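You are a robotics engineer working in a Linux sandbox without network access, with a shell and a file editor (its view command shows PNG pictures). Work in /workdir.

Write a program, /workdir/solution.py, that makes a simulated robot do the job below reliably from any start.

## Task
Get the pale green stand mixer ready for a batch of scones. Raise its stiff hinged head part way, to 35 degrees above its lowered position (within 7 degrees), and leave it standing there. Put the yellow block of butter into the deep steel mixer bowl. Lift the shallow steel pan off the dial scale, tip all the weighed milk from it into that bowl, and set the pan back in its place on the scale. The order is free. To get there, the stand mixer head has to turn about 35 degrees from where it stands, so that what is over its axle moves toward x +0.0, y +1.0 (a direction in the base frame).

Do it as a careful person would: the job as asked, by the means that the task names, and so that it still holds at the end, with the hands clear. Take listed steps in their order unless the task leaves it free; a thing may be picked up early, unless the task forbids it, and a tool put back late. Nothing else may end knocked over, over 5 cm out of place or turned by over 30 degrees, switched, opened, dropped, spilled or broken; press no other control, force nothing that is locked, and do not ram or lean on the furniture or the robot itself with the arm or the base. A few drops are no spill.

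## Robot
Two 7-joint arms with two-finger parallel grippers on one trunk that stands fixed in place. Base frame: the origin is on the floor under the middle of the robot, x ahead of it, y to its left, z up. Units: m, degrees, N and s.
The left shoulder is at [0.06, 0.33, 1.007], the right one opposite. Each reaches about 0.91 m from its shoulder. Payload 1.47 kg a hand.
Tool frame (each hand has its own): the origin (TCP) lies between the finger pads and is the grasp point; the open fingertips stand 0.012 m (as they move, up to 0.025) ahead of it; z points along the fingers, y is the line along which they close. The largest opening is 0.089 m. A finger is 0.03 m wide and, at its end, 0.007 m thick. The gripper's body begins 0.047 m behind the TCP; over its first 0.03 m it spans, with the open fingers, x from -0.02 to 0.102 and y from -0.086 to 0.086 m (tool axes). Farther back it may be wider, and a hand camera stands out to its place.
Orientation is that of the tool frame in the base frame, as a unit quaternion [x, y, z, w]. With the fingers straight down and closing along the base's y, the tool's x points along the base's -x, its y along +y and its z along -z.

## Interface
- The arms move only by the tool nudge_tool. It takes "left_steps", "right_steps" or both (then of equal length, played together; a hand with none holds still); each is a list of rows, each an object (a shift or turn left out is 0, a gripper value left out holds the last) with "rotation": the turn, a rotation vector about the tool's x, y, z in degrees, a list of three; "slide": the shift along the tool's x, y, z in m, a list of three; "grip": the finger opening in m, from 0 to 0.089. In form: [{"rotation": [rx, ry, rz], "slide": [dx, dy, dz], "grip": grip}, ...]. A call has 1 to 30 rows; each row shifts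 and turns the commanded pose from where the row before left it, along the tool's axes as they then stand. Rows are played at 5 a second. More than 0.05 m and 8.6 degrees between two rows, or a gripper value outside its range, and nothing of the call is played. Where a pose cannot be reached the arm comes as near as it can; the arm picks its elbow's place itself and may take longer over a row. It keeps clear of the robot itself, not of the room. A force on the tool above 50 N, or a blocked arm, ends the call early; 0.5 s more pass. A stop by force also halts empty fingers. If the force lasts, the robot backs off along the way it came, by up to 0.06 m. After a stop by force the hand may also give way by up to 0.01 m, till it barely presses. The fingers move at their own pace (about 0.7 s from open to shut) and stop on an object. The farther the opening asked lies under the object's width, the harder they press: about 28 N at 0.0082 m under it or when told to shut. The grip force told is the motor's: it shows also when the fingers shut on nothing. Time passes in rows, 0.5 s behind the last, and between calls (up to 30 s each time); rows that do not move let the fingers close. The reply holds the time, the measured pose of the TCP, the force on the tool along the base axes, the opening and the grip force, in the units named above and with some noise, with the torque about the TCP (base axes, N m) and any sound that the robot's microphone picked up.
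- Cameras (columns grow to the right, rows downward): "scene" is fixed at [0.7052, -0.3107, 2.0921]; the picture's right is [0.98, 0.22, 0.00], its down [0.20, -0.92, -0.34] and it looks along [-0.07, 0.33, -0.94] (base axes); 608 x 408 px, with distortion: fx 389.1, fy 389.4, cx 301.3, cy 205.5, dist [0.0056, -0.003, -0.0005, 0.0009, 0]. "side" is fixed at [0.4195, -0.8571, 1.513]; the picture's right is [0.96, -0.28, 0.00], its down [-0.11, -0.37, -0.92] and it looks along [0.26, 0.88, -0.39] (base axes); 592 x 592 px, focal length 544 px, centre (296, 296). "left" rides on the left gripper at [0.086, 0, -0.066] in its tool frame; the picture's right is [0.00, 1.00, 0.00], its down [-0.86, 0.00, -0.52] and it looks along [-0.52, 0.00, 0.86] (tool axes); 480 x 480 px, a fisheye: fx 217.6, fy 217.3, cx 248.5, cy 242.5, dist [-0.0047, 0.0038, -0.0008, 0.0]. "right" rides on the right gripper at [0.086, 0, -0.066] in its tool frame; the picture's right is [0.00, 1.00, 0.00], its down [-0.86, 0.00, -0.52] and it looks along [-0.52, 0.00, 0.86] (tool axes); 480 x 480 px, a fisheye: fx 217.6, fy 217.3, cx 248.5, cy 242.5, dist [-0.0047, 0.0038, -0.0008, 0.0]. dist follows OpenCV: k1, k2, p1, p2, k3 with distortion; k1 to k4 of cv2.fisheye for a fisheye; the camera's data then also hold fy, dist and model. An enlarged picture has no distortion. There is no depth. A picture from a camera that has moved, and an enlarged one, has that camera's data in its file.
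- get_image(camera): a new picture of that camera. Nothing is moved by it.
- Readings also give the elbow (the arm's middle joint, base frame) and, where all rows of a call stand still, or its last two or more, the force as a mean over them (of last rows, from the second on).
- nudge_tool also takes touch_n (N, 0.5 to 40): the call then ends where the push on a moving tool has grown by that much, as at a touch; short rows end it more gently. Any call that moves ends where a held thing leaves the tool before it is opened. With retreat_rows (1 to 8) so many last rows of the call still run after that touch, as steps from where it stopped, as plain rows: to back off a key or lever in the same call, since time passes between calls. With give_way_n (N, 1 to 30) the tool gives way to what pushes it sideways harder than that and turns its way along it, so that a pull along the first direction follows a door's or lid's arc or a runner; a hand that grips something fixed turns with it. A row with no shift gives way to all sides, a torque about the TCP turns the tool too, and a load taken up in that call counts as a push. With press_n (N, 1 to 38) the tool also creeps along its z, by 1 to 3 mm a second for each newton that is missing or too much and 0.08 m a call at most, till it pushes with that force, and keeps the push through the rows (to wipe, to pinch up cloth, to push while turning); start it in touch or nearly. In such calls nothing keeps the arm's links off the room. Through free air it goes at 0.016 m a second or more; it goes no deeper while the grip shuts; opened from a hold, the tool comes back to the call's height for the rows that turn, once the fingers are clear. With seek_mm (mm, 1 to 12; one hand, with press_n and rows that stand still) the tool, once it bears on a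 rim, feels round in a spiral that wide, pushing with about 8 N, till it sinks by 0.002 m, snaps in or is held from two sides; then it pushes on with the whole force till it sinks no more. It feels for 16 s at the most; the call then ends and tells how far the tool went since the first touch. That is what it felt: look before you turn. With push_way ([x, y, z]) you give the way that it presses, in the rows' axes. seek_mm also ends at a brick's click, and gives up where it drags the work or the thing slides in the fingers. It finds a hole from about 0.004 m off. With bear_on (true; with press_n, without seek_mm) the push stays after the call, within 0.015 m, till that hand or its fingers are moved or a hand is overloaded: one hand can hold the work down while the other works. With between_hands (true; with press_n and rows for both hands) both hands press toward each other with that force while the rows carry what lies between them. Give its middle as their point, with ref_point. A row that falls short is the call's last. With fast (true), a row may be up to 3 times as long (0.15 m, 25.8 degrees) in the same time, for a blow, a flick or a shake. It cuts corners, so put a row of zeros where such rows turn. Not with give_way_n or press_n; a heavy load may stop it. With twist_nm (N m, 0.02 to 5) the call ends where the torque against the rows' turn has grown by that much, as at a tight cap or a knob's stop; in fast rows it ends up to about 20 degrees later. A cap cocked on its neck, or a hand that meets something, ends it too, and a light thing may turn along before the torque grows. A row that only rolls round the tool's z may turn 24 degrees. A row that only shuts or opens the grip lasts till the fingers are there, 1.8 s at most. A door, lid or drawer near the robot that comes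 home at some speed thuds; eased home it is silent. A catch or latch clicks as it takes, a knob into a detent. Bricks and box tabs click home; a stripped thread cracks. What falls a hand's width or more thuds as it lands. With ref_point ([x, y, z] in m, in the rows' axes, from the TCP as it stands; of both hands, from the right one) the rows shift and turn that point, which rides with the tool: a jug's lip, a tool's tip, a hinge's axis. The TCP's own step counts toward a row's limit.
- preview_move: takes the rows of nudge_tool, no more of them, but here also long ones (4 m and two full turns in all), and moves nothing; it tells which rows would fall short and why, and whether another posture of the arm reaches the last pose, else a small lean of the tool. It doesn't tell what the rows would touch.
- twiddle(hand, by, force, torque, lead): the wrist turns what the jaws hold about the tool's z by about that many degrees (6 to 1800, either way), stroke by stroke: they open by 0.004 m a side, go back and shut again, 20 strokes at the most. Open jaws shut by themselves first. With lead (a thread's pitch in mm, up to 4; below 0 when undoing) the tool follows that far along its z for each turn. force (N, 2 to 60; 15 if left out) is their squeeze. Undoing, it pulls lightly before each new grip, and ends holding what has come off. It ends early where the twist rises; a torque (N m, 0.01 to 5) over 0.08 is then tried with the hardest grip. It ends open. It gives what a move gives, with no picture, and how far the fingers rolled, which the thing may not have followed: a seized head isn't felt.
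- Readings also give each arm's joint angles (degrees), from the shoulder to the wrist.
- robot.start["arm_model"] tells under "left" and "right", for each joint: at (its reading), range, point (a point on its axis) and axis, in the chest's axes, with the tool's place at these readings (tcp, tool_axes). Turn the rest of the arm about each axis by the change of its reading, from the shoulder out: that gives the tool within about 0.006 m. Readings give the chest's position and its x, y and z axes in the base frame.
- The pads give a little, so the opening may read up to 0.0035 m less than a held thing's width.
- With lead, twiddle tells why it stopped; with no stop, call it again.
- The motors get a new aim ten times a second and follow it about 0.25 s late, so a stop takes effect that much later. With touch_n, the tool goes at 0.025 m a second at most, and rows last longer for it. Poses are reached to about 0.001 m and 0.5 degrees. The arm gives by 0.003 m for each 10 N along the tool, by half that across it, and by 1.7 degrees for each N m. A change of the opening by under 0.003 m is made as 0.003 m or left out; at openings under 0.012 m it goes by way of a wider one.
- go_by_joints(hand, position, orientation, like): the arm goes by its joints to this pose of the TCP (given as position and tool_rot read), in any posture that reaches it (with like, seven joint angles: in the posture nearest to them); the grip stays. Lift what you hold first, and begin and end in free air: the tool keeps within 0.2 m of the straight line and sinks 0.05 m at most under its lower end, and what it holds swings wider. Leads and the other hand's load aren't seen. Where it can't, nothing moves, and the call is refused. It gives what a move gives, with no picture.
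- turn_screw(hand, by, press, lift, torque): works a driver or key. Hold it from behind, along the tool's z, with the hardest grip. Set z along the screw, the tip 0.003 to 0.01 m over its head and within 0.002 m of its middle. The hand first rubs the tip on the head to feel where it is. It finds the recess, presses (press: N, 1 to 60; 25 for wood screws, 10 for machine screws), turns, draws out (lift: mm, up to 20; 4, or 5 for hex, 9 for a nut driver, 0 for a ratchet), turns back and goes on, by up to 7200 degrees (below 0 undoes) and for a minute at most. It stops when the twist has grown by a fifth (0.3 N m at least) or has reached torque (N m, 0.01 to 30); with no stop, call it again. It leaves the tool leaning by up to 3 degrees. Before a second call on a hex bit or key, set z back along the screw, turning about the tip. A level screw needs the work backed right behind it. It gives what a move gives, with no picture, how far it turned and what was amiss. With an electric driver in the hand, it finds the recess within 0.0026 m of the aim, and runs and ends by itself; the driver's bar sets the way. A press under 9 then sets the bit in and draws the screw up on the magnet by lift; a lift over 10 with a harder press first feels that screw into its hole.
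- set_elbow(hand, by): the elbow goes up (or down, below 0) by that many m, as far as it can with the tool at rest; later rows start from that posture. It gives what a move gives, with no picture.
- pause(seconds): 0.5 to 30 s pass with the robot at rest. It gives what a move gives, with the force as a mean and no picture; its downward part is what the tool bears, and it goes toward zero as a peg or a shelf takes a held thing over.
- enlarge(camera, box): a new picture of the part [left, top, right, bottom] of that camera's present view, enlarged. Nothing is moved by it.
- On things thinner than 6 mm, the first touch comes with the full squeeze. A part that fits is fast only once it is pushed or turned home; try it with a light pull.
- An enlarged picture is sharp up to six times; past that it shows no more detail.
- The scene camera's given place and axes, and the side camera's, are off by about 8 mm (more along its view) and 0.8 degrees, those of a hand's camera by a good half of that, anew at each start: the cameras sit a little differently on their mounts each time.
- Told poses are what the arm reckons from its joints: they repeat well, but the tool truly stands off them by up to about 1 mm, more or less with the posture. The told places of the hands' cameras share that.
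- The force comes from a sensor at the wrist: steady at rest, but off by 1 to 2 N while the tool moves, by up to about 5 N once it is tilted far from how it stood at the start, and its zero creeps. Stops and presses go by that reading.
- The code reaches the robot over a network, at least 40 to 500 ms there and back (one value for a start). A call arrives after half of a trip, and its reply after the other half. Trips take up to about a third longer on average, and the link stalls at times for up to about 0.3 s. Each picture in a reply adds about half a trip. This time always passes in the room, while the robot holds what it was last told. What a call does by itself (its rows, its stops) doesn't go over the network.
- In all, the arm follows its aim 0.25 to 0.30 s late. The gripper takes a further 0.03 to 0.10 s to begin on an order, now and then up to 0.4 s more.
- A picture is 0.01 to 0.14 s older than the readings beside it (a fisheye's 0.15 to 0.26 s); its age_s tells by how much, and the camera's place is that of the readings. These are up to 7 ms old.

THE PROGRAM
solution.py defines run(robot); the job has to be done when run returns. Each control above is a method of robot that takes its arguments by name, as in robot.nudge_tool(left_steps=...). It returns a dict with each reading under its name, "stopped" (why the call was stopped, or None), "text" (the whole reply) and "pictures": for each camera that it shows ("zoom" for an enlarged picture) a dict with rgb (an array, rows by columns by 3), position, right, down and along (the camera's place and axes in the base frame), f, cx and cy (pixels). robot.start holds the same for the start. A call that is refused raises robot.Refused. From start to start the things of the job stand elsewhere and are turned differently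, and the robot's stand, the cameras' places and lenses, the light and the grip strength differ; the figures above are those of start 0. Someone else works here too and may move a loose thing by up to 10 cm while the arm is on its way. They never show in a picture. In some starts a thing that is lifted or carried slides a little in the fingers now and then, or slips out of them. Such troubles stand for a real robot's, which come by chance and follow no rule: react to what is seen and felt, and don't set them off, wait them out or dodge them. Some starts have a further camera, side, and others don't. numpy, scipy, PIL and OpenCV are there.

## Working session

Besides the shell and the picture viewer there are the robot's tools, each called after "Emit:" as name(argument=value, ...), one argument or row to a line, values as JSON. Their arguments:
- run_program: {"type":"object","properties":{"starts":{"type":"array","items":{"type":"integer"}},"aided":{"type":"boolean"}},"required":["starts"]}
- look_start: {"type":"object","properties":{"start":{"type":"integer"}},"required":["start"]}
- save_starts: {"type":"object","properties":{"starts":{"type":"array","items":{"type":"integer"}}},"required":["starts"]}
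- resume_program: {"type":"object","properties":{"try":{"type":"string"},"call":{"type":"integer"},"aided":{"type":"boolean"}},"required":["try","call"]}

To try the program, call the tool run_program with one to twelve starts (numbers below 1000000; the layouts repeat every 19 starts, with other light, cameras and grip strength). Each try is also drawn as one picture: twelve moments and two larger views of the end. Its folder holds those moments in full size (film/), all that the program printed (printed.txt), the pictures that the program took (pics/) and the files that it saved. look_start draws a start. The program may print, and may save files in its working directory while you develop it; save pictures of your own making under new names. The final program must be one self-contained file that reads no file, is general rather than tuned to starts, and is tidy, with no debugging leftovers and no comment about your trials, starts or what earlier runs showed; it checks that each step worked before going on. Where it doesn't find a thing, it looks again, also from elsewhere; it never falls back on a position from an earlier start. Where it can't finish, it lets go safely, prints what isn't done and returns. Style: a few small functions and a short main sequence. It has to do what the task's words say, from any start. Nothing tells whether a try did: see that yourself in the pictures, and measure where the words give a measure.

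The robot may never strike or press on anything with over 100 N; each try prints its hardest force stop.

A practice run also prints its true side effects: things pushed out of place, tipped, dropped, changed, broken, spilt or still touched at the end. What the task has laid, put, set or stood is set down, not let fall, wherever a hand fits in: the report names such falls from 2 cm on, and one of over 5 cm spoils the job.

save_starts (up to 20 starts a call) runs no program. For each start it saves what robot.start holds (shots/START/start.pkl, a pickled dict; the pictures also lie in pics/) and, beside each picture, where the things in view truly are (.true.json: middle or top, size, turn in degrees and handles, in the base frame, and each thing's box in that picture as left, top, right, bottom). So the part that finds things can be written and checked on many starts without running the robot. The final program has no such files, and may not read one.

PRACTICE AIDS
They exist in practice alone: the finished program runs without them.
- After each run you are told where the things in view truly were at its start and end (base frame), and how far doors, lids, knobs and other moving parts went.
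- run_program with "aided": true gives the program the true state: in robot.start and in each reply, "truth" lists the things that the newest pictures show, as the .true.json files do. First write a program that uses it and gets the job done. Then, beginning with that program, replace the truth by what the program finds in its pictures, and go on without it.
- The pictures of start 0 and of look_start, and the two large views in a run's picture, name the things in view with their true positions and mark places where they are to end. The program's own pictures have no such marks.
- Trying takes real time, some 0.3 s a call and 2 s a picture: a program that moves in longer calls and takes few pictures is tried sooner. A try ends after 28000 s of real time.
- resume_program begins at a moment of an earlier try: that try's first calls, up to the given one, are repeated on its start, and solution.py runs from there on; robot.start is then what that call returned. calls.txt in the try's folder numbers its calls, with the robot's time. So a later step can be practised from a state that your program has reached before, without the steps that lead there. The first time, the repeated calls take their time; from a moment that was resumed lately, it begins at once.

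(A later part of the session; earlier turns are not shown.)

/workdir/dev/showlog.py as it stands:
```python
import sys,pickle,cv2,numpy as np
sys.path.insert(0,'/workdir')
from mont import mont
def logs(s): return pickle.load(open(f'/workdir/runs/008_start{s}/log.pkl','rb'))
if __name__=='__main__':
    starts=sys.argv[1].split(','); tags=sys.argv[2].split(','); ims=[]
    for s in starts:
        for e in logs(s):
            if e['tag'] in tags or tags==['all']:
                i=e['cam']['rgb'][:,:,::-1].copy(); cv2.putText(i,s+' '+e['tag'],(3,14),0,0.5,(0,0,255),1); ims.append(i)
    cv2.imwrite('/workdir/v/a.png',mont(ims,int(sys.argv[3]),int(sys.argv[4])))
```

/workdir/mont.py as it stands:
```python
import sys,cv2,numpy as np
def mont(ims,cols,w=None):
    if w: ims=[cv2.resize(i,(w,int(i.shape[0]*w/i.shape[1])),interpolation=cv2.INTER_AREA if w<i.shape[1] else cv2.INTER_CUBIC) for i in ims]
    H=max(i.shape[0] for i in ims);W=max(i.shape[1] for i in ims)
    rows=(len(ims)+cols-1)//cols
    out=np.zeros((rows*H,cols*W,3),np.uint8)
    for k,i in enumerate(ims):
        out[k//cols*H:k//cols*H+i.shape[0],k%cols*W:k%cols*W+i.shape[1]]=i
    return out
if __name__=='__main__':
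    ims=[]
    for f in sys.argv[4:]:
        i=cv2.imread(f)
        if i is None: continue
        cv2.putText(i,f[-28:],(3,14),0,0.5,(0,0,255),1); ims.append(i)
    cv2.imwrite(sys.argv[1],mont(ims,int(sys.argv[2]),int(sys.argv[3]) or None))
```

```bash
cd /workdir; cat dev/sol.py
```

```text
"""Ready a stand mixer: raise its head, put the butter into the bowl, pour the milk in after it.

The overhead camera finds each thing roughly; a hand's camera then fixes it from close by.
A spot is (x, y, z, yaw, pitch, roll) in m and degrees; a pose is a 4 x 4 matrix.
"""
from collections import namedtuple

import cv2
import numpy as np
from scipy.spatial.transform import Rotation

UP = np.array([0.0, 0.0, 1.0])
SHOULDER = np.array([0.06, -0.33, 1.007])
LENS_PLACE = np.array([0.086, 0.0, -0.066])
LENS_AXES = np.array([[0, 1, 0], [-0.8561, 0, -0.5168], [-0.5168, 0, 0.8561]]).T

COUNTER = 0.9
BUTTER_SIZE = np.array([0.1, 0.055, 0.036])
BOWL_RADIUS, PAN_RADIUS = 0.099, 0.1375
HINGE = np.array([0.301, 0.0, -0.055])  # from the handle of the lowered head
HEAD_ANGLE = 35

# Lab colours with their tolerances.
YELLOW = (75, 1, 45), (35, 10, 14)
PALE_GREEN = (78, -9, 18), (22, 6, 14)
DARK = (15, 0, 5), (22, 20, 20)
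GREY = (40, 0, 8), (30, 10, 16)
WHITE = (92, -2, 16), (18, 10, 18)


class Trouble(Exception):
    """A step did not work out."""


# ---------------------------------------------------------------- geometry

def turns(spots):
    return Rotation.from_euler("ZYX", spots[..., 3:], degrees=True).as_matrix()


def frame(x=0.0, y=0.0, z=0.0, yaw=0.0, pitch=0.0, roll=0.0):
    pose = np.eye(4)
    pose[:3, :3], pose[:3, 3] = turns(np.array([x, y, z, yaw, pitch, roll], float)), (x, y, z)
    return pose


def spot_of(pose):
    return np.r_[pose[:3, 3], Rotation.from_matrix(pose[:3, :3]).as_euler("ZYX", degrees=True)]


def difference(start, end):
    """The shift and the turn (a rotation vector in degrees) from one pose to another, in the first one's axes."""
    step = np.linalg.inv(start) @ end
    return step[:3, 3], Rotation.from_matrix(step[:3, :3]).as_rotvec(degrees=True)


def between(start, end, part):
    shift, turn = difference(start, end)
    step = frame(*part * shift)
    step[:3, :3] = Rotation.from_rotvec(part * turn, degrees=True).as_matrix()
    return start @ step


def eased(count):
    part = np.arange(1, count + 1) / count
    return part - np.sin(2 * np.pi * part) / (2 * np.pi)


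def bearing(spot):
    """The direction from the right shoulder to a spot, in degrees."""
    return np.degrees(np.arctan2(spot[1] - SHOULDER[1], spot[0] - SHOULDER[0]))


def from_above(x, y, z, yaw):
    """The right hand pointing down, leaning outward only as far as its reach demands."""
    out = bearing((x, y))
    for lean in range(45):
        pose = frame(x, y, z, out, -lean) @ frame(yaw=yaw - out, roll=180)
        wrist = (np.linalg.inv(pose) @ [*SHOULDER, 1])[:3] + 0.247 * UP
        if np.hypot(wrist[2], np.hypot(*wrist[:2]) - 0.076) < 0.625:
            break
    return pose


def placed(points, spots):
    """A thing's points as they lie with the thing at each of the spots."""
    moved = points.reshape(-1, 3) @ turns(spots).transpose(0, 2, 1) + spots[:, None, :3]
    return moved.reshape(len(spots), *points.shape)


def strokes(ends, count=7):
    ends = np.array(ends, float)
    return np.linspace(ends[:, 0], ends[:, 1], count, axis=1)


def ring(radius, z=0.0, count=49):
    angle = np.linspace(0, 2 * np.pi, count)
    return np.stack([radius * np.cos(angle), radius * np.sin(angle), np.full(count, z)], 1)[None]


def unit(vectors):
    return vectors / np.linalg.norm(vectors, axis=-1, keepdims=True)


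# ---------------------------------------------------------------- seeing

class View:
    """A picture that tells its colours and edges at points of the room."""

    def __init__(self, picture, lens_error=(0, 0, 0), origin=np.eye(4)):
        self.lens = picture
        self.axes = origin[:3, :3].T @ np.array([picture[axis] for axis in ("right", "down", "along")]).T
        self.eye = origin[:3, :3].T @ (picture["position"] - origin[:3, 3]) + self.axes @ lens_error
        lab = cv2.cvtColor(np.float32(picture["rgb"]) / 255, cv2.COLOR_RGB2LAB)
        self.lab = cv2.GaussianBlur(lab, (0, 0), 0.8)
        dx, dy = (cv2.Sobel(self.lab, -1, *order, scale=1 / 8) for order in ((1, 0), (0, 1)))
        xx, yy, xy = (dx * dx).sum(2), (dy * dy).sum(2), (dx * dy).sum(2)
        edges = np.dstack([yy - xx, -2 * xy]) / (xx + yy + 4)[..., None]  # cos and sin of twice their direction
        self.edges = (cv2.GaussianBlur(edges, (0, 0), 0.8) + cv2.GaussianBlur(edges, (0, 0), 3)) / 2

    def pixels(self, points):
        x, y, z = np.moveaxis((points - self.eye) @ self.axes, -1, 0)
        lens, off_axis = self.lens, np.hypot(x, y) + 1e-9
        ray = np.arctan2(off_axis, z)
        if lens.get("model") != "fisheye":
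            ray = np.tan(np.minimum(ray, 1.1))
        k1, k2 = lens.get("dist", (0, 0))[:2]
        scale = lens["f"] * ray * (1 + k1 * ray ** 2 + k2 * ray ** 4) / off_axis
        return np.float32(np.stack([lens["cx"] - 0.5 + scale * x, lens["cy"] - 0.5 + scale * y], -1))

    def likeness(self, points, colour):
        """For each trial, how much its points show the colour: 0 to 1."""
        lab = cv2.remap(self.lab, self.pixels(points.reshape(len(points), -1, 3)), None, cv2.INTER_LINEAR)
        return np.exp(-(((lab - np.float32(colour[0])) / np.float32(colour[1])) ** 2).sum(-1)).mean(1)

    def outline(self, lines):
        """For each trial, how well edges run along its lines: 0 to 1."""
        uv = self.pixels(lines)
        step = np.diff(uv, axis=2).reshape(len(uv), -1, 2)
        middle = (uv[:, :, 1:] + uv[:, :, :-1]).reshape(step.shape) / 2
        seen = cv2.remap(self.edges, middle, None, cv2.INTER_LINEAR)
        twice = 2 * np.arctan2(step[..., 1], step[..., 0])
        return (seen[..., 0] * np.cos(twice) + seen[..., 1] * np.sin(twice)).mean(1)


def search(score, centre, reach, count=20000):
    """The best-scoring numbers within reach of the centre, and their score."""
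    random, reach = np.random.default_rng(0), np.array(reach, float)
    trials = centre + reach * random.uniform(-1, 1, (count, len(reach)))
    step = 1.5 * reach / count ** (1 / np.count_nonzero(reach))
    for _ in range(12):
        scores = score(trials)
        best = trials[np.argsort(-scores)[:20]]
        trials = np.r_[best, np.repeat(best, 20, 0) + step * random.normal(size=(400, len(reach)))]
        trials, step = np.clip(trials, centre - reach, centre + reach), 0.72 * step
    return best[0], scores.max()


def fingers_score(view, errors, width):
    """How well the hand's own fingertips match if its camera is off its mount by these errors."""
    tip = np.sqrt(0.055 ** 2 - (width / 2 - 0.009) ** 2) - 0.030
    corners = np.array([[15, 7, -14], [15, 7, 0], [15, 0.8, 0], [-15, 0.8, 0], [-15, 0.8, -34]]) / 1000
    finger = strokes(np.stack([corners[:-1], corners[1:]], 1), 8) + [0, width / 2, tip]
    seen = (np.r_[finger, finger * [1, -1, 1]] - LENS_PLACE) @ LENS_AXES
    return view.outline(view.eye + (seen - errors[:, None, None]) @ view.axes.T)


def head_score(view, spots):
    """The lowered head from above: a pale green top with dark vents at its rear. Its origin is the handle."""
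    vents = placed(strokes([[(x, -0.035, 0.06), (x, 0.035, 0.06)] for x in (0.24, 0.265, 0.29)]), spots)
    sides = placed(strokes([[(0.1, y, 0.058), (0.32, y, 0.058)] for y in (-0.058, 0.058)]), spots)
    top = placed(strokes([[(0.05, y, 0.06), (0.325, y, 0.06)] for y in (-0.048, 0.048)]), spots)
    ends = placed(strokes([[(x, -0.03, 0.06), (x, 0.03, 0.06)] for x in (0.05, 0.12, 0.21, 0.325)], 3), spots)
    green = (view.likeness(top, PALE_GREEN) + view.likeness(ends, PALE_GREEN) - view.likeness(vents, PALE_GREEN)) / 2
    return (view.outline(vents) + view.outline(sides)) / 4 + green / 2


def handle_score(view, spots):
    """A dark bar on two legs."""
    bar = [[(0, 0, 0), (0, y, 0)] for y in (-0.03, 0.03)] + [[(0.006, y, 0), (0.026, y, 0)] for y in (-0.035, 0.035)]
    middle = placed(strokes(bar), spots)
    across = unit(np.cross(np.gradient(middle, axis=2), middle - view.eye))
    edges, beside = (np.concatenate([middle + gap * across, middle - gap * across], 1) for gap in (0.0052, 0.011))
    ends = placed(strokes([[(x, y, -0.002), (x, y, 0.002)] for x, y in ((0.002, -0.039), (0.027, 0.039))], 3), spots)
    return 0.3 * view.outline(edges) + 0.2 * view.outline(ends) + (view.likeness(middle, DARK) - view.likeness(beside, DARK)) / 2


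def butter_score(view, spots):
    """A yellow block. A side that faces the camera is outlined at its foot, the others at their top."""
    half = BUTTER_SIZE / 2 - 0.0015
    corners = np.array([[1, 1, 0], [-1, 1, 0], [-1, -1, 0], [1, -1, 0], [1, 1, 0]]) * half
    sides = placed(strokes(np.stack([corners[:-1], corners[1:]], 1), 11)[:, 1:-1], spots)
    outward = unit(sides[:, :, 4:5] - spots[:, None, None, :3])
    facing = np.sign((outward * (view.eye - sides[:, :, 4:5])).sum(-1, keepdims=True))
    edges = sides - facing * half[2] * UP
    inside, outside = (view.likeness(edges[:, :, ::2] + gap * outward, YELLOW) for gap in (-0.008, 0.008))
    return (view.outline(edges) + inside - outside) / 2


def bowl_score(view, spots):
    """A rim round a grey wall."""
    wall = placed(ring(0.085, -0.01, 13), spots)
    return 0.75 * view.outline(placed(ring(BOWL_RADIUS), spots)) + (view.likeness(wall, GREY) - view.likeness(wall, WHITE)) / 4


def pan_score(view, spots):
    """A rim round a light floor."""
    floor = placed(ring(0.06, -0.03, 13), spots)
    return 0.75 * view.outline(placed(ring(PAN_RADIUS), spots)) + view.likeness(floor, WHITE) / 4


# Of each thing: its height, how far from a guess to seek it, and the least score that counts as seen.
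Thing = namedtuple("Thing", "name score height reach least")
HEAD = Thing("mixer head", head_score, COUNTER + 0.287, (0.06, 0.06, 0, 180, 0, 0), 0.5)
HANDLE = Thing("handle", handle_score, HEAD.height, (0.06, 0.06, 0.005, 0, 0, 0), 0.48)
BUTTER = Thing("butter", butter_score, COUNTER + 0.018, (0.12, 0.12, 0, 25, 0, 0), 0.36)
BOWL = Thing("bowl", bowl_score, COUNTER + 0.15, (0.14, 0.14, 0, 0, 0, 0), 0.38)
PAN = Thing("pan", pan_score, COUNTER + 0.268, (0.06, 0.06, 0.01, 0, 0, 0), 0.28)


def find(view, thing, guess, reach=None):
    """The spot of a thing near a guess, or None."""
    spot, score = search(lambda spots: thing.score(view, spots), guess, reach or thing.reach)
    return spot if score > thing.least else None


def agree(seen, spot):
    return seen is not None and np.linalg.norm(seen[:3] - spot[:3]) < 0.015 and abs(seen[3] - spot[3]) < 6


# ---------------------------------------------------------------- moving

class Hand:
    """One arm with its fingers and its camera."""

    def __init__(self, robot, side):
        self.robot, self.side, self.finger_views = robot, side, []
        self.note(robot.start)
        self.home = self.pose
        self.calibrate(robot.start["pictures"][side])

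    def note(self, reply):
        self.pose = frame(*reply[self.side + "_position"])
        self.pose[:3, :3] = Rotation.from_quat(reply[self.side + "_tool_rot"]).as_matrix()
        self.width, self.squeeze = reply[self.side + "_width"], reply[self.side + "_gripper_force"]
        self.load = -reply[self.side + "_contact_force"][2]

    @property
    def holding(self):
        return self.squeeze > 1.2 and self.width > 0.003

    def calibrate(self, picture):
        """Work out how far the camera sits off its mount from where it shows the fingers."""
        def score(errors):
            return sum(fingers_score(view, errors, width) for view, width in self.finger_views)

        self.finger_views.append((View(picture), self.width))
        self.lens_error, _ = search(score, 0, (0.018, 0.018, 0.03), 8000)

    def rest(self, seconds=0.5):
        self.note(self.robot.pause(seconds=seconds))

    def look(self, origin=np.eye(4)):
        self.rest()
        picture = self.robot.get_image(camera=self.side)["pictures"][self.side]
        if len(self.finger_views) < 3 and self.squeeze < 1:
            self.calibrate(picture)
        return View(picture, self.lens_error, origin)

    def play(self, rows, **limits):
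        reply = self.robot.nudge_tool(**{self.side + "_steps": rows}, **limits)
        self.note(reply)
        return reply["stopped"]

    def grip(self, width):
        self.play([{"grip": float(width)}, {}, {}])

    def rows(self, poses):
        way = [self.pose]
        for end in poses:
            shift, turn = difference(way[-1], end)
            count = int(max(np.linalg.norm(shift) / 0.045, np.linalg.norm(turn) / 8.4)) + 1
            way += [between(way[-1], end, (row + 1) / count) for row in range(count)]
        steps = [difference(start, end) for start, end in zip(way, way[1:])]
        return [{"slide": shift.tolist(), "rotation": turn.tolist()} for shift, turn in steps]

    def move(self, *poses, **limits):
        """Go through the poses. With touch_n, tell whether a touch ended the move."""
        rows = self.rows(poses)
        for first in range(0, len(rows), 30):
            stopped = self.play(rows[first:first + 30], **limits)
            if stopped and not limits:
                raise Trouble(stopped)
            if stopped:
                return True
        shift, turn = difference(self.pose, poses[-1])
        if np.linalg.norm(shift) > 0.01 or np.linalg.norm(turn) > 4:
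            raise Trouble(f"the {self.side} arm cannot reach that far")
        return False

    def glide(self, end):
        """Go straight to a pose, starting and stopping gently."""
        shift, turn = difference(self.pose, end)
        count = min(30, int(max(np.linalg.norm(shift) / 0.02, np.linalg.norm(turn) / 5)) + 6)
        self.move(*[between(self.pose, end, part) for part in eased(count)])


STANDBY = from_above(0.42, -0.3, 1.2, 30)
LOOKOUTS = from_above(0.33, -0.4, 1.25, 90), from_above(0.5, -0.15, 1.25, 30), STANDBY


def views(hand):
    """The overhead view; then more, with the hand out of its way and looking too."""
    yield View(hand.robot.get_image(camera="scene")["pictures"]["scene"])
    for lookout in LOOKOUTS:
        hand.glide(lookout)
        yield View(hand.robot.get_image(camera="scene")["pictures"]["scene"])
        yield hand.look()


def locate(hand, thing):
    """Seek a thing all over the counter."""
    middle, reach = np.array([0.65, 0, thing.height, 0, 0, 0]), (0.4, 0.6, 0, 180 if thing.reach[3] else 0, 0, 0)
    for view in views(hand):
        spot, score = search(lambda spots: thing.score(view, spots), middle, reach, 32000)
        if score > max(thing.least, 0.45):
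            return spot
    raise Trouble(f"the {thing.name} is nowhere to be seen")


def home_in(hand, thing, spot, approach, gaps):
    """Close in on a thing, fixing its spot anew at each gap. Back off and start over if it has moved."""
    for _ in range(5):
        hand.glide(approach(spot, gaps[0]))
        guess, spot = spot, find(hand.look(), thing, spot)
        if spot is None:
            raise Trouble(f"the {thing.name} is not where it was")
        if not agree(spot, guess):
            continue
        for gap in gaps[1:]:
            seen = None if hand.move(approach(spot, gap), touch_n=5) else find(hand.look(), thing, spot)
            if not agree(seen, spot):
                break
            spot = seen
        else:
            return spot
    raise Trouble(f"the {thing.name} cannot be approached")


# ---------------------------------------------------------------- the mixer head

HANDLE_GRIP = frame(-0.009, 0.013, 0, -145, 0, -90)
HANDLE_CLEAR = frame(0.045, 0, -0.065)


def swung(handle, angle):
    """The handle's pose with the head raised by an angle."""
    return frame(*handle) @ frame(*HINGE, pitch=angle) @ frame(*-HINGE)


def before_handle(handle, gap):
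    return frame(z=gap / 2) @ frame(*handle) @ HANDLE_GRIP @ frame(z=-gap)


def swing_head(hand, handle, angle):
    """Take the handle loosely between the fingers and swing it from its angle to the wanted one."""
    sweep = HEAD_ANGLE - angle + np.sign(HEAD_ANGLE - angle)  # one degree takes up the play
    hand.glide(swung(handle, angle) @ HANDLE_GRIP @ frame(z=-0.06))
    try:
        if hand.move(swung(handle, angle) @ HANDLE_GRIP, touch_n=8):
            raise Trouble("the fingers do not get round the handle")
        hand.grip(0.02)
        hand.move(*[swung(handle, angle + part * sweep) @ HANDLE_GRIP for part in eased(24)])
    finally:
        hand.grip(0.05)
        hand.glide(hand.pose @ frame(z=-0.06))


def head_angle(hand, handle):
    """The angle at which the hand's camera shows the handle; 0 if it is out of sight, below the hand."""
    angles = np.arange(-2, 52, 0.25)
    scores = handle_score(hand.look(), np.array([spot_of(swung(handle, angle)) for angle in angles]))
    return angles[scores.argmax()] if scores.max() > 0.3 else 0.0


def raise_head(hand, scout):
    handle, angle = locate(scout, HEAD), 0.0
    hand.grip(0.05)
    hand.glide(before_handle(handle, 0.13) @ HANDLE_CLEAR)
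    try:
        handle = home_in(hand, HANDLE, handle, before_handle, (0.13,))
        for _ in range(3):
            swing_head(hand, handle, angle)
            angle = head_angle(hand, handle)
            if abs(angle - HEAD_ANGLE) < 3:
                return
        raise Trouble(f"the head stands at {angle:.0f} degrees")
    finally:
        hand.glide(hand.pose @ frame(z=-0.075) @ HANDLE_CLEAR)
        hand.glide(hand.home)


# ---------------------------------------------------------------- the butter

def over_butter(butter, gap):
    x, y, z = (frame(*butter) @ [-0.01, 0, 0.008, 1])[:3]
    return from_above(x, y, z + gap, butter[3])


def over_bowl(bowl, gap):
    """Set back from the bowl's axis, so that the camera fits in too."""
    x, y, z = (frame(*bowl[:3], bearing(bowl)) @ [-0.023, 0, 0, 1])[:3]
    return from_above(x, y, z + gap, bearing(bowl))


def roomier_way(butter, bowl, pan):
    """Of the two ways round that the hand can take the butter, the one with room for its camera."""
    def merit(yaw):
        camera = (frame(*butter[:3], yaw) @ [0.095, 0, 0, 1])[:2]
        room = min(np.linalg.norm(camera - bowl[:2]) - 0.14, np.linalg.norm(camera - pan[:2]) - 0.15, 0.04)
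        return room - abs(yaw - 30) / 10000

    return max((yaw for yaw in butter[3] + np.arange(-360, 361, 180) if abs(yaw - 30) < 140), key=merit)


def rise(hand):
    x, y, z, yaw = spot_of(hand.pose)[:4]
    if z < 1.14:
        hand.move(*[from_above(x, y, z + part * (1.15 - z), yaw) for part in eased(14)])


def pinch_softly(hand, width):
    """Butter dents: close in the smallest steps the fingers make, a little tighter each time, only until they hold."""
    hand.grip(width + 0.0073)
    for tight in width - 0.002 - 0.0007 * np.arange(7):
        for opening in tight + 0.0062, tight + 0.0031, tight:
            hand.grip(opening)
        first = hand.squeeze
        hand.rest()
        if (first + hand.squeeze) / 2 > 2.8:
            return


def take_butter(hand, butter):
    hand.grip(0.089)
    butter = home_in(hand, BUTTER, butter, over_butter, (0.19, 0.04, 0))
    pinch_softly(hand, BUTTER_SIZE[1])
    rise(hand)
    if not hand.holding:
        raise Trouble("the butter is not in the hand")
    return butter


def set_down(hand, approach, spot, lowest):
    """Lower what the hand holds until it is borne, and tell at which gap."""
    level = approach(spot, 0)[2, 3]
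    hand.move(*[approach(spot, gap) for gap in np.linspace(hand.pose[2, 3] - level, lowest, 8)[1:]], touch_n=3)
    return hand.pose[2, 3] - level


def lay_in_bowl(hand, bowl):
    for _ in range(3):
        bowl = home_in(hand, BOWL, bowl, over_bowl, (0.11, 0.045))
        if set_down(hand, over_bowl, bowl, -0.12) < -0.072:
            hand.grip(0.066)
            rise(hand)
            return bowl
        rise(hand)
    raise Trouble("the way into the bowl is blocked")


def put_butter(hand):
    bowl, butter, pan = (locate(hand, thing) for thing in (BOWL, BUTTER, PAN))
    if np.linalg.norm(butter[:2] - bowl[:2]) < 0.07:
        return
    butter[3] = roomier_way(butter, bowl, pan)
    hand.glide(STANDBY)
    try:
        butter = take_butter(hand, butter)
        bowl = lay_in_bowl(hand, bowl)
        if find(hand.look(), BUTTER, bowl - [0, 0, 0.11, 0, 0, 0], (0.05, 0.05, 0.02, 90, 0, 0)) is None:
            raise Trouble("the butter is not seen in the bowl")
    finally:
        rise(hand)
        if hand.holding:
            hand.glide(over_butter(butter, 0.19))
            set_down(hand, over_butter, butter, -0.003)
            hand.grip(0.075)
            rise(hand)
        hand.glide(STANDBY)


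# ---------------------------------------------------------------- the milk

PAN_GRIP = frame(-0.131, 0, -0.005, pitch=46) @ frame(yaw=90, roll=90)
POUR_WAY, POUR_TILT = 85, 68
LIP = frame(yaw=55) @ frame(x=PAN_RADIUS)


def before_pan(pan, gap):
    return frame(z=1.75 * max(gap - 0.06, 0)) @ frame(*pan) @ PAN_GRIP @ frame(z=-gap)


def pouring(bowl, tilt):
    """The pan's pose with its lip over the middle of the bowl; the lip sinks as the pan tilts."""
    height = np.interp(tilt, (0, 10, 35), (0.15, 0.06, 0.018))
    return frame(*bowl[:2], bowl[2] + height, POUR_WAY) @ frame(x=-0.005, pitch=tilt) @ np.linalg.inv(LIP)


def tilt_of(pose):
    return np.degrees(np.arccos(min(pose[2, 2], 1)))


def grip_on_pan(hand):
    """The hand's pose as seen from the pan, which may have slid in the fingers."""
    def middles(slides):
        return np.c_[slides[:, :3] + pinch - turns(slides) @ pinch, slides[:, 3:]]

    view, pinch = hand.look(hand.pose @ np.linalg.inv(PAN_GRIP)), PAN_GRIP[:3, 3]
    if not hand.holding:
        raise Trouble("the pan is not in the hand")
    slide, score = search(lambda slides: pan_score(view, middles(slides)), 0, (0.003, 0, 0.006, 18, 12, 18), 30000)
    return np.linalg.inv(frame(*middles(slide[None])[0])) @ PAN_GRIP if score > PAN.least else PAN_GRIP


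def find_place(hand):
    """Where the pan stands on the scale, turned so that the hand takes it from the robot's side."""
    pan = locate(hand, PAN)
    pan[3] = bearing(pan) + 10
    hand.grip(0.04)
    return home_in(hand, PAN, pan, before_pan, (0.1, 0.06))


def take_pan(hand, place):
    home_in(hand, PAN, place, before_pan, (0.06, 0))
    for width in (0.025, 0.018, 0.013, 0):
        hand.grip(width)
    hand.glide(frame(z=0.04) @ hand.pose)


def hover(hand, place):
    """Hold the pan level over its place; tell the grip on it."""
    grip = grip_on_pan(hand)
    hand.glide(frame(z=0.04) @ frame(*place) @ grip)
    hand.rest()
    return grip


def leave_pan(hand, place):
    """Set the pan down if the hand has it, let go and draw the hand back."""
    if hand.holding:
        hand.move(frame(z=-0.012) @ frame(*place) @ hover(hand, place), touch_n=3)
    hand.grip(0.04)
    hand.glide(hand.pose @ frame(z=-0.06))
    hand.glide(before_pan(place, 0.06))


def tip_pan(hand, bowl):
    grip = grip_on_pan(hand)
    bowl = home_in(hand, BOWL, bowl, lambda bowl, gap: frame(0.05, 0.03, gap) @ pouring(bowl, 0) @ grip, (0.13,))
    grip = grip_on_pan(hand)
    hand.glide(pouring(bowl, 10) @ grip)
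    try:
        hand.move(*[pouring(bowl, 10 + part * (POUR_TILT - 10)) @ grip for part in eased(30)])
        grip = grip_on_pan(hand)
        if tilt_of(hand.pose @ np.linalg.inv(grip)) < POUR_TILT - 5:
            hand.glide(pouring(bowl, POUR_TILT) @ grip)
        hand.rest(2)
    finally:
        tilt = tilt_of(hand.pose @ np.linalg.inv(grip))
        hand.move(*[pouring(bowl, (1 - part) * tilt) @ grip for part in eased(20)])


def pour_milk(hand, place):
    bowl = locate(hand, BOWL)
    try:
        take_pan(hand, place)
        hand.rest()
        full = hand.load
        tip_pan(hand, bowl)
        hover(hand, place)
        if full - hand.load < 0.2:
            raise Trouble("the pan has not become lighter")
    except Trouble:
        leave_pan(hand, place)
        raise


def return_pan(hand, place):
    try:
        if not hand.holding:
            take_pan(hand, place)
    finally:
        leave_pan(hand, place)
    if not agree(find(hand.look(), PAN, place), place):
        raise Trouble("the pan does not sit in its place")


# ---------------------------------------------------------------- the job

def attempt(name, step, hand, *more):
    for _ in range(3):
        try:
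            return step(hand, *more)
        except (Trouble, hand.robot.Refused) as trouble:
            why = trouble
    print(f"Not done: {name} ({why})")


def run(robot):
    left, right = Hand(robot, "left"), Hand(robot, "right")
    attempt("raising the mixer head", raise_head, left, right)
    attempt("putting the butter into the bowl", put_butter, right)
    place = attempt("finding the pan to pour the milk from", find_place, right)
    if place is not None:
        attempt("pouring the milk into the bowl", pour_milk, right, place)
        attempt("setting the pan back on the scale", return_pan, right, place)
    attempt("taking the hand away", Hand.glide, right, STANDBY)
```

```bash
cd /workdir; cat dev/tail.py; cat dev/rep.sh; cat dev/show.py; cat dev/data.py; ls dev runs
```

```text
# ---- development logging
import builtins, pickle, sys, traceback
OUT = open('out.txt', 'w'); LOG = []; NOW = dict(truth={}, t=0)
np.set_printoptions(precision=3, suppress=True, linewidth=200)
def say(*a): builtins.print('%6.1f' % NOW['t'], *a, file=OUT, flush=True)
def print(*a): say('PRINT', *a); builtins.print(*a)
def caller(): return '<'.join(f.name for f in traceback.extract_stack()[::-1] if f.name in STEPS)[:60]
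STEPS = {k for k, v in list(globals().items()) if callable(v) and getattr(v, '__module__', 0) == __name__} - {'run', 'attempt', 'search', 'say', 'caller', 'print'}
class Spy:
    def __init__(s, robot): s.robot = robot; s.start = robot.start; s.Refused = robot.Refused; s.last = {}; s.see(robot.start)
    def see(s, r):
        NOW['t'] = r.get('t', NOW['t'])
        if 'right_position' in r: NOW['r'] = r
        for t in r.get('truth', []):
            n = t['name']; NOW['truth'][n] = t
            if n in ('butter', 'mixer bowl', 'scale pan', 'stand mixer') and 'right_position' in r:
                c = np.array(t['centre']); p = np.array(r['right_position']); held = r['right_gripper_force'] > 1.2 and np.linalg.norm(c - p) < (0.17 if n == 'scale pan' else .06) and n in ('butter', 'scale pan')
                v = (c - p) @ Rotation.from_quat(r['right_tool_rot']).as_matrix() if held else c
                if n in s.last and s.last[n][0] == held and np.linalg.norm(v - s.last[n][1]) > 0.004: say('  **', n, 'in hand' if held else 'world', s.last[n][1], '->', v, 'yaw', t['yaw'], 'tilt', t.get('tilt'), 'tcp', p)
                s.last[n] = held, v
    def __getattr__(s, name):
        def call(**kw):
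            r = getattr(s.robot, name)(**kw); s.see(r)
            if name == 'nudge_tool':
                h = 'left' if 'left_steps' in kw else 'right'; rows = kw[h + '_steps']
                say('  ', caller(), len(rows), rows[0].get('grip', ''), 'at', r[h + '_position'], 'F', r[h + '_contact_force'], 'w', r[h + '_width'], r[h + '_gripper_force'], 'q', np.round(r[h + '_joint angles']).astype(int).tolist(), r['stopped'] or '', 'SHORT' * ('short' in r['text']), [l for l in r['text'].split('\n') if 'sound' in l or 'heard' in l] or '')
            if name == 'get_image': LOG.append(dict(tag=caller(), cam=r['pictures'][kw['camera']], truth=dict(NOW['truth']), r={k: v for k, v in NOW['r'].items() if k not in ('pictures', 'truth', 'text')}, t=NOW['t']))
            return r
        return call
def true_spot(name):
    T = NOW['truth']
    try:
        if name in ('mixer head', 'handle'):
            h = T['stand mixer head']; b = np.cross(h['axis'], UP); return np.r_[h['handles'][0], np.degrees(np.arctan2(b[1], b[0]))]
        t = T[{'butter': 'butter', 'bowl': 'mixer bowl', 'pan': 'scale pan'}[name]]; c = np.array(t['centre']); a = np.radians(t['yaw'])
        if name == 'bowl': return np.r_[c + [-.0185 * np.cos(a), -.0185 * np.sin(a), .075], 0]
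        return np.r_[c + [0, 0, .021 * (name == 'pan')], t['yaw']]
    except KeyError: return np.zeros(4)
_search = search
def search(score, centre, reach, *a):
    x, sc = _search(score, centre, reach, *a); f = sys._getframe(1); thing = f.f_locals.get('thing')
    if thing:
        e = (x[:4] - true_spot(thing.name)) * [1000, 1000, 1000, 1]; e[3] = (e[3] + 90) % 180 - 90 if thing.name not in ('pan', 'bowl') else 0
        say('SEE', caller(), thing.name, x, 'err', e.round(1), 'score %.2f' % sc)
    else: say('FIT', f.f_code.co_name, x * ([1000] * 3 + [1] * (len(x) - 3)), 'score %.2f' % sc, NOW['truth'].get('scale pan', {}).get('tilt'))
    if LOG: LOG[-1].setdefault('fits', []).append((thing and thing.name, x, sc))
    return x, sc
def _init(s, *a): Exception.__init__(s, *a); say('TROUBLE', caller(), *a)
Trouble.__init__ = _init
_ha = head_angle
def head_angle(h, s):
    a = _ha(h, s); say('SEE head angle', a, 'true', NOW['truth'].get('stand mixer head', {}).get('now')); return a
_run = run
def run(robot):
    try: _run(Spy(robot))
    except Exception: say(traceback.format_exc()); raise
    finally: pickle.dump(LOG, open('log.pkl', 'wb'))
#!/bin/bash
# brief report of dev runs
for d in runs/$1_start*; do echo "== $d"; grep -E "PRINT|\*\*|SHORT|TROUBLE|Traceback|sound|head angle" $d/out.txt | cut -c1-${2:-170}; done
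for d in runs/$1_start*; do echo -n "$d: "; grep -E "  pinch_softly" $d/out.txt | sed -E 's/.* 3 (0\.0[0-9]{2,3}).* w ([0-9.]+) ([0-9.]+) q[^]]*\] *(stopped)?.*/\1>\2,\3\4/' | awk -F'>' '$1<0.05301' | tr '\n' ' '; grep -hE "SEE find<home_in<tip_pan" $d/out.txt | sed 's/.*err//; s/ *0\. *0\. *\]/]/' | tr '\n' ' '; echo; done
import sys,pickle,cv2,numpy as np,glob
sys.path.insert(0,'/workdir')
from mont import mont
def load(run): return pickle.load(open(f'/workdir/runs/{run}/log.pkl','rb'))
if __name__=='__main__':
    ims=[]
    for run in sys.argv[1].split(','):
        for i,e in enumerate(load(run)):
            if any((k.isdigit() and int(k)==i) or (not k.isdigit() and k in e['tag']) for k in sys.argv[2].split(',')):
                im=e['cam']['rgb'][:,:,::-1].copy(); cv2.putText(im,f"{run[4:]} {i} {e['t']:.0f} {e['tag']}",(3,14),0,0.5,(0,0,255),1); ims.append(im)
    cv2.imwrite('/workdir/v/a.png',mont(ims,int(sys.argv[3]),int(sys.argv[4])))
import sys,time,glob,json,os; sys.path.insert(0,'/workdir/dev')
from showlog import *
from sol import *
np.set_printoptions(precision=1,suppress=True,linewidth=220)
STARTS=[0,1,5,7,8,11,14,15,17,18]
def scene(s):
    S=pickle.load(open(f'/workdir/shots/{s}/start.pkl','rb')); T={}
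    for f in glob.glob(f'/workdir/shots/{s}/pics/*.true.json'):
        for t in json.load(open(f))['things']: T[t['name']]=t
    return S,T
def hand_views(s):
    L=logs(s); out={}; err={}
    for h,tags in(('L',['L0','L1']),('R',['R0','R1'])):
        vs=[(View(e['cam']),e['w']) for e in L if e['tag'] in tags]
        err[h]=search(lambda t:np.mean([fingers_score(v,t,w) for v,w in vs],0),0,[.016,.016,.028],6000)[0]
    for e in L:
        e['view']=View(e['cam'],err[e['tag'][0]]) if e['tag'][0] in 'LR' else View(e['cam']); out[e['tag']]=e
    return out
def draw(view,lines,k=3,box=None,col=(0,0,255)):
    im=cv2.resize(view.lens['rgb'][:,:,::-1],None,fx=k,fy=k,interpolation=cv2.INTER_CUBIC)
    uv=(view.pixels(lines.reshape(1,-1,3))[0]+.5)*k
    for u in uv: cv2.circle(im,(int(u[0]),int(u[1])),max(1,int(k*.6)),col,-1)
    if box:
        c=uv.mean(0).astype(int); x0=int(np.clip(c[0]-box,0,im.shape[1]-2*box)); y0=int(np.clip(c[1]-box,0,im.shape[0]-2*box)); im=im[y0:y0+2*box,x0:x0+2*box]
    return im
def bowlc(T):
    b=T['mixer bowl']; c=np.array(b['centre']); a=np.radians(b['yaw']); return np.array([c[0]-0.0185*np.cos(a),c[1]-0.0185*np.sin(a),1.05])
def second(f,centre,reach,best,far):
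    g=lambda t: f(t)-(np.linalg.norm(t[:,:2]-best[:2],axis=1)<far)
    return search(g,centre,reach,30000)[1]
import re
def run_views(run):
    """entries of a dev run with calibrated views"""
    L=pickle.load(open(f'/workdir/runs/{run}/log.pkl','rb'))
    cal={}
    for e in L:
        c=e['cam']
        if c.get('model')=='fisheye':
            e['side']='left' if np.linalg.norm(np.array(c['position'])-e['r']['left_position'])<np.linalg.norm(np.array(c['position'])-e['r']['right_position']) else 'right'
            for n,x,sc in e.get('fits',[]):
                if n is None and len(x)==3: cal[e['side']]=x
            e['pose']=frame(*e['r'][e['side']+'_position']); e['pose'][:3,:3]=Rotation.from_quat(e['r'][e['side']+'_tool_rot']).as_matrix()
            e['err']=cal.get(e['side'],np.zeros(3))
        else: e['side']='scene'; e['err']=np.zeros(3)
    return L
dev:
data.py
e1.py
e2.py
e3.py
e4.py
e5.py
e6.py
e7.py
e8.py
grid.py
kin.py
lib0.py
per.py
reach.py
rep.sh
show.py
showlog.py
sol.py
sol_v1.py
t1.py
t10.py
t11.py
t12.py
t13.py
t14.py
t15.py
t16.py
t2.py
t3.py
t4.py
t5.py
t6.py
t7.py
t8.py
t9.py
tail.py
x1.py
x2.py

runs:
002_start0
003_start0
004_start0
005_start0
006_start0
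006_start11
007_start0
007_start11
007_start2
007_start3
008_start0
008_start1
008_start11
008_start14
008_start15
008_start17
008_start18
008_start5
008_start7
008_start8
009_start14
009_start15
009_start7
009_start8
010_start0
011_start0
012_start0
012_start1
012_start14
013_start11
013_start15
013_start17
013_start2
013_start3
013_start4
013_start6
013_start8
014_start15
014_start17
014_start8
015_start11
015_start15
015_start17
015_start26
015_start34
015_start4
016_start1
016_start11
016_start15
016_start18
016_start34
016_start4
```

```bash
cd /workdir; grep -E "SEE|FIT|TROUBLE" runs/016_start34/out.txt | head -20; python3 dev/show.py 016_start34 raise_head 3 600
```

```text
   0.0 FIT calibrate [-2.358  2.62  -3.811] score 0.47 0
   0.0 FIT calibrate [-0.028 -4.476 -5.799] score 0.59 0
   0.0 SEE locate<raise_head mixer head [ 0.536  0.092  1.187 91.524  0.     0.   ] err [ -8.5 -12.4  -1.    1.5] score 0.70
  14.3 FIT calibrate [-2.451  2.394 -3.87 ] score 0.93 0
  14.3 SEE find<home_in<raise_head handle [ 0.548  0.109  1.184 91.524  0.     0.   ] err [ 3.5  4.7 -4.   1.5] score 0.49
  18.2 FIT calibrate [-2.455  2.372 -3.921] score 1.37 0
  18.2 SEE find<home_in<raise_head handle [ 0.547  0.108  1.185 91.524  0.     0.   ] err [ 3.2  4.  -3.5  1.5] score 0.43
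  18.2 TROUBLE home_in<raise_head the handle is not where it was
  30.7 SEE locate<raise_head mixer head [ 0.534  0.092  1.187 91.171  0.     0.   ] err [-10.  -12.5  -1.    1.2] score 0.70
  44.6 SEE find<home_in<raise_head handle [ 0.546  0.105  1.186 91.171  0.     0.   ] err [ 2.   1.5 -2.3  1.2] score 0.40
  44.6 TROUBLE home_in<raise_head the handle is not where it was
  56.8 SEE locate<raise_head mixer head [ 0.534  0.092  1.187 91.14   0.     0.   ] err [-10.3 -12.1  -1.    1.1] score 0.70
  70.4 SEE find<home_in<raise_head handle [ 0.546  0.107  1.185 91.14   0.     0.   ] err [ 2.3  2.6 -3.2  1.1] score 0.46
  70.4 TROUBLE home_in<raise_head the handle is not where it was
  82.4 SEE locate<put_butter bowl [ 0.518 -0.081  1.05   0.     0.     0.   ] err [ -4.6 -13.6   0.    0. ] score 0.61
  82.4 SEE locate<put_butter butter [ 0.508 -0.341  0.918 47.447  0.     0.   ] err [ -8.1 -17.    0.   -0.6] score 0.67
  82.4 SEE locate<put_butter pan [ 0.863 -0.096  1.168  0.     0.     0.   ] err [-9. -8.  0.  0.] score 0.54
  98.0 FIT calibrate [-0.005 -4.504 -5.787] score 0.84 0
  98.0 SEE find<home_in<take_butter<put_butter butter [ 0.513 -0.322  0.918 48.461  0.     0.   ] err [-2.6  2.1  0.   0.5] score 0.64
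 101.4 FIT calibrate [-0.053 -4.579 -5.789] score 1.09 0
```

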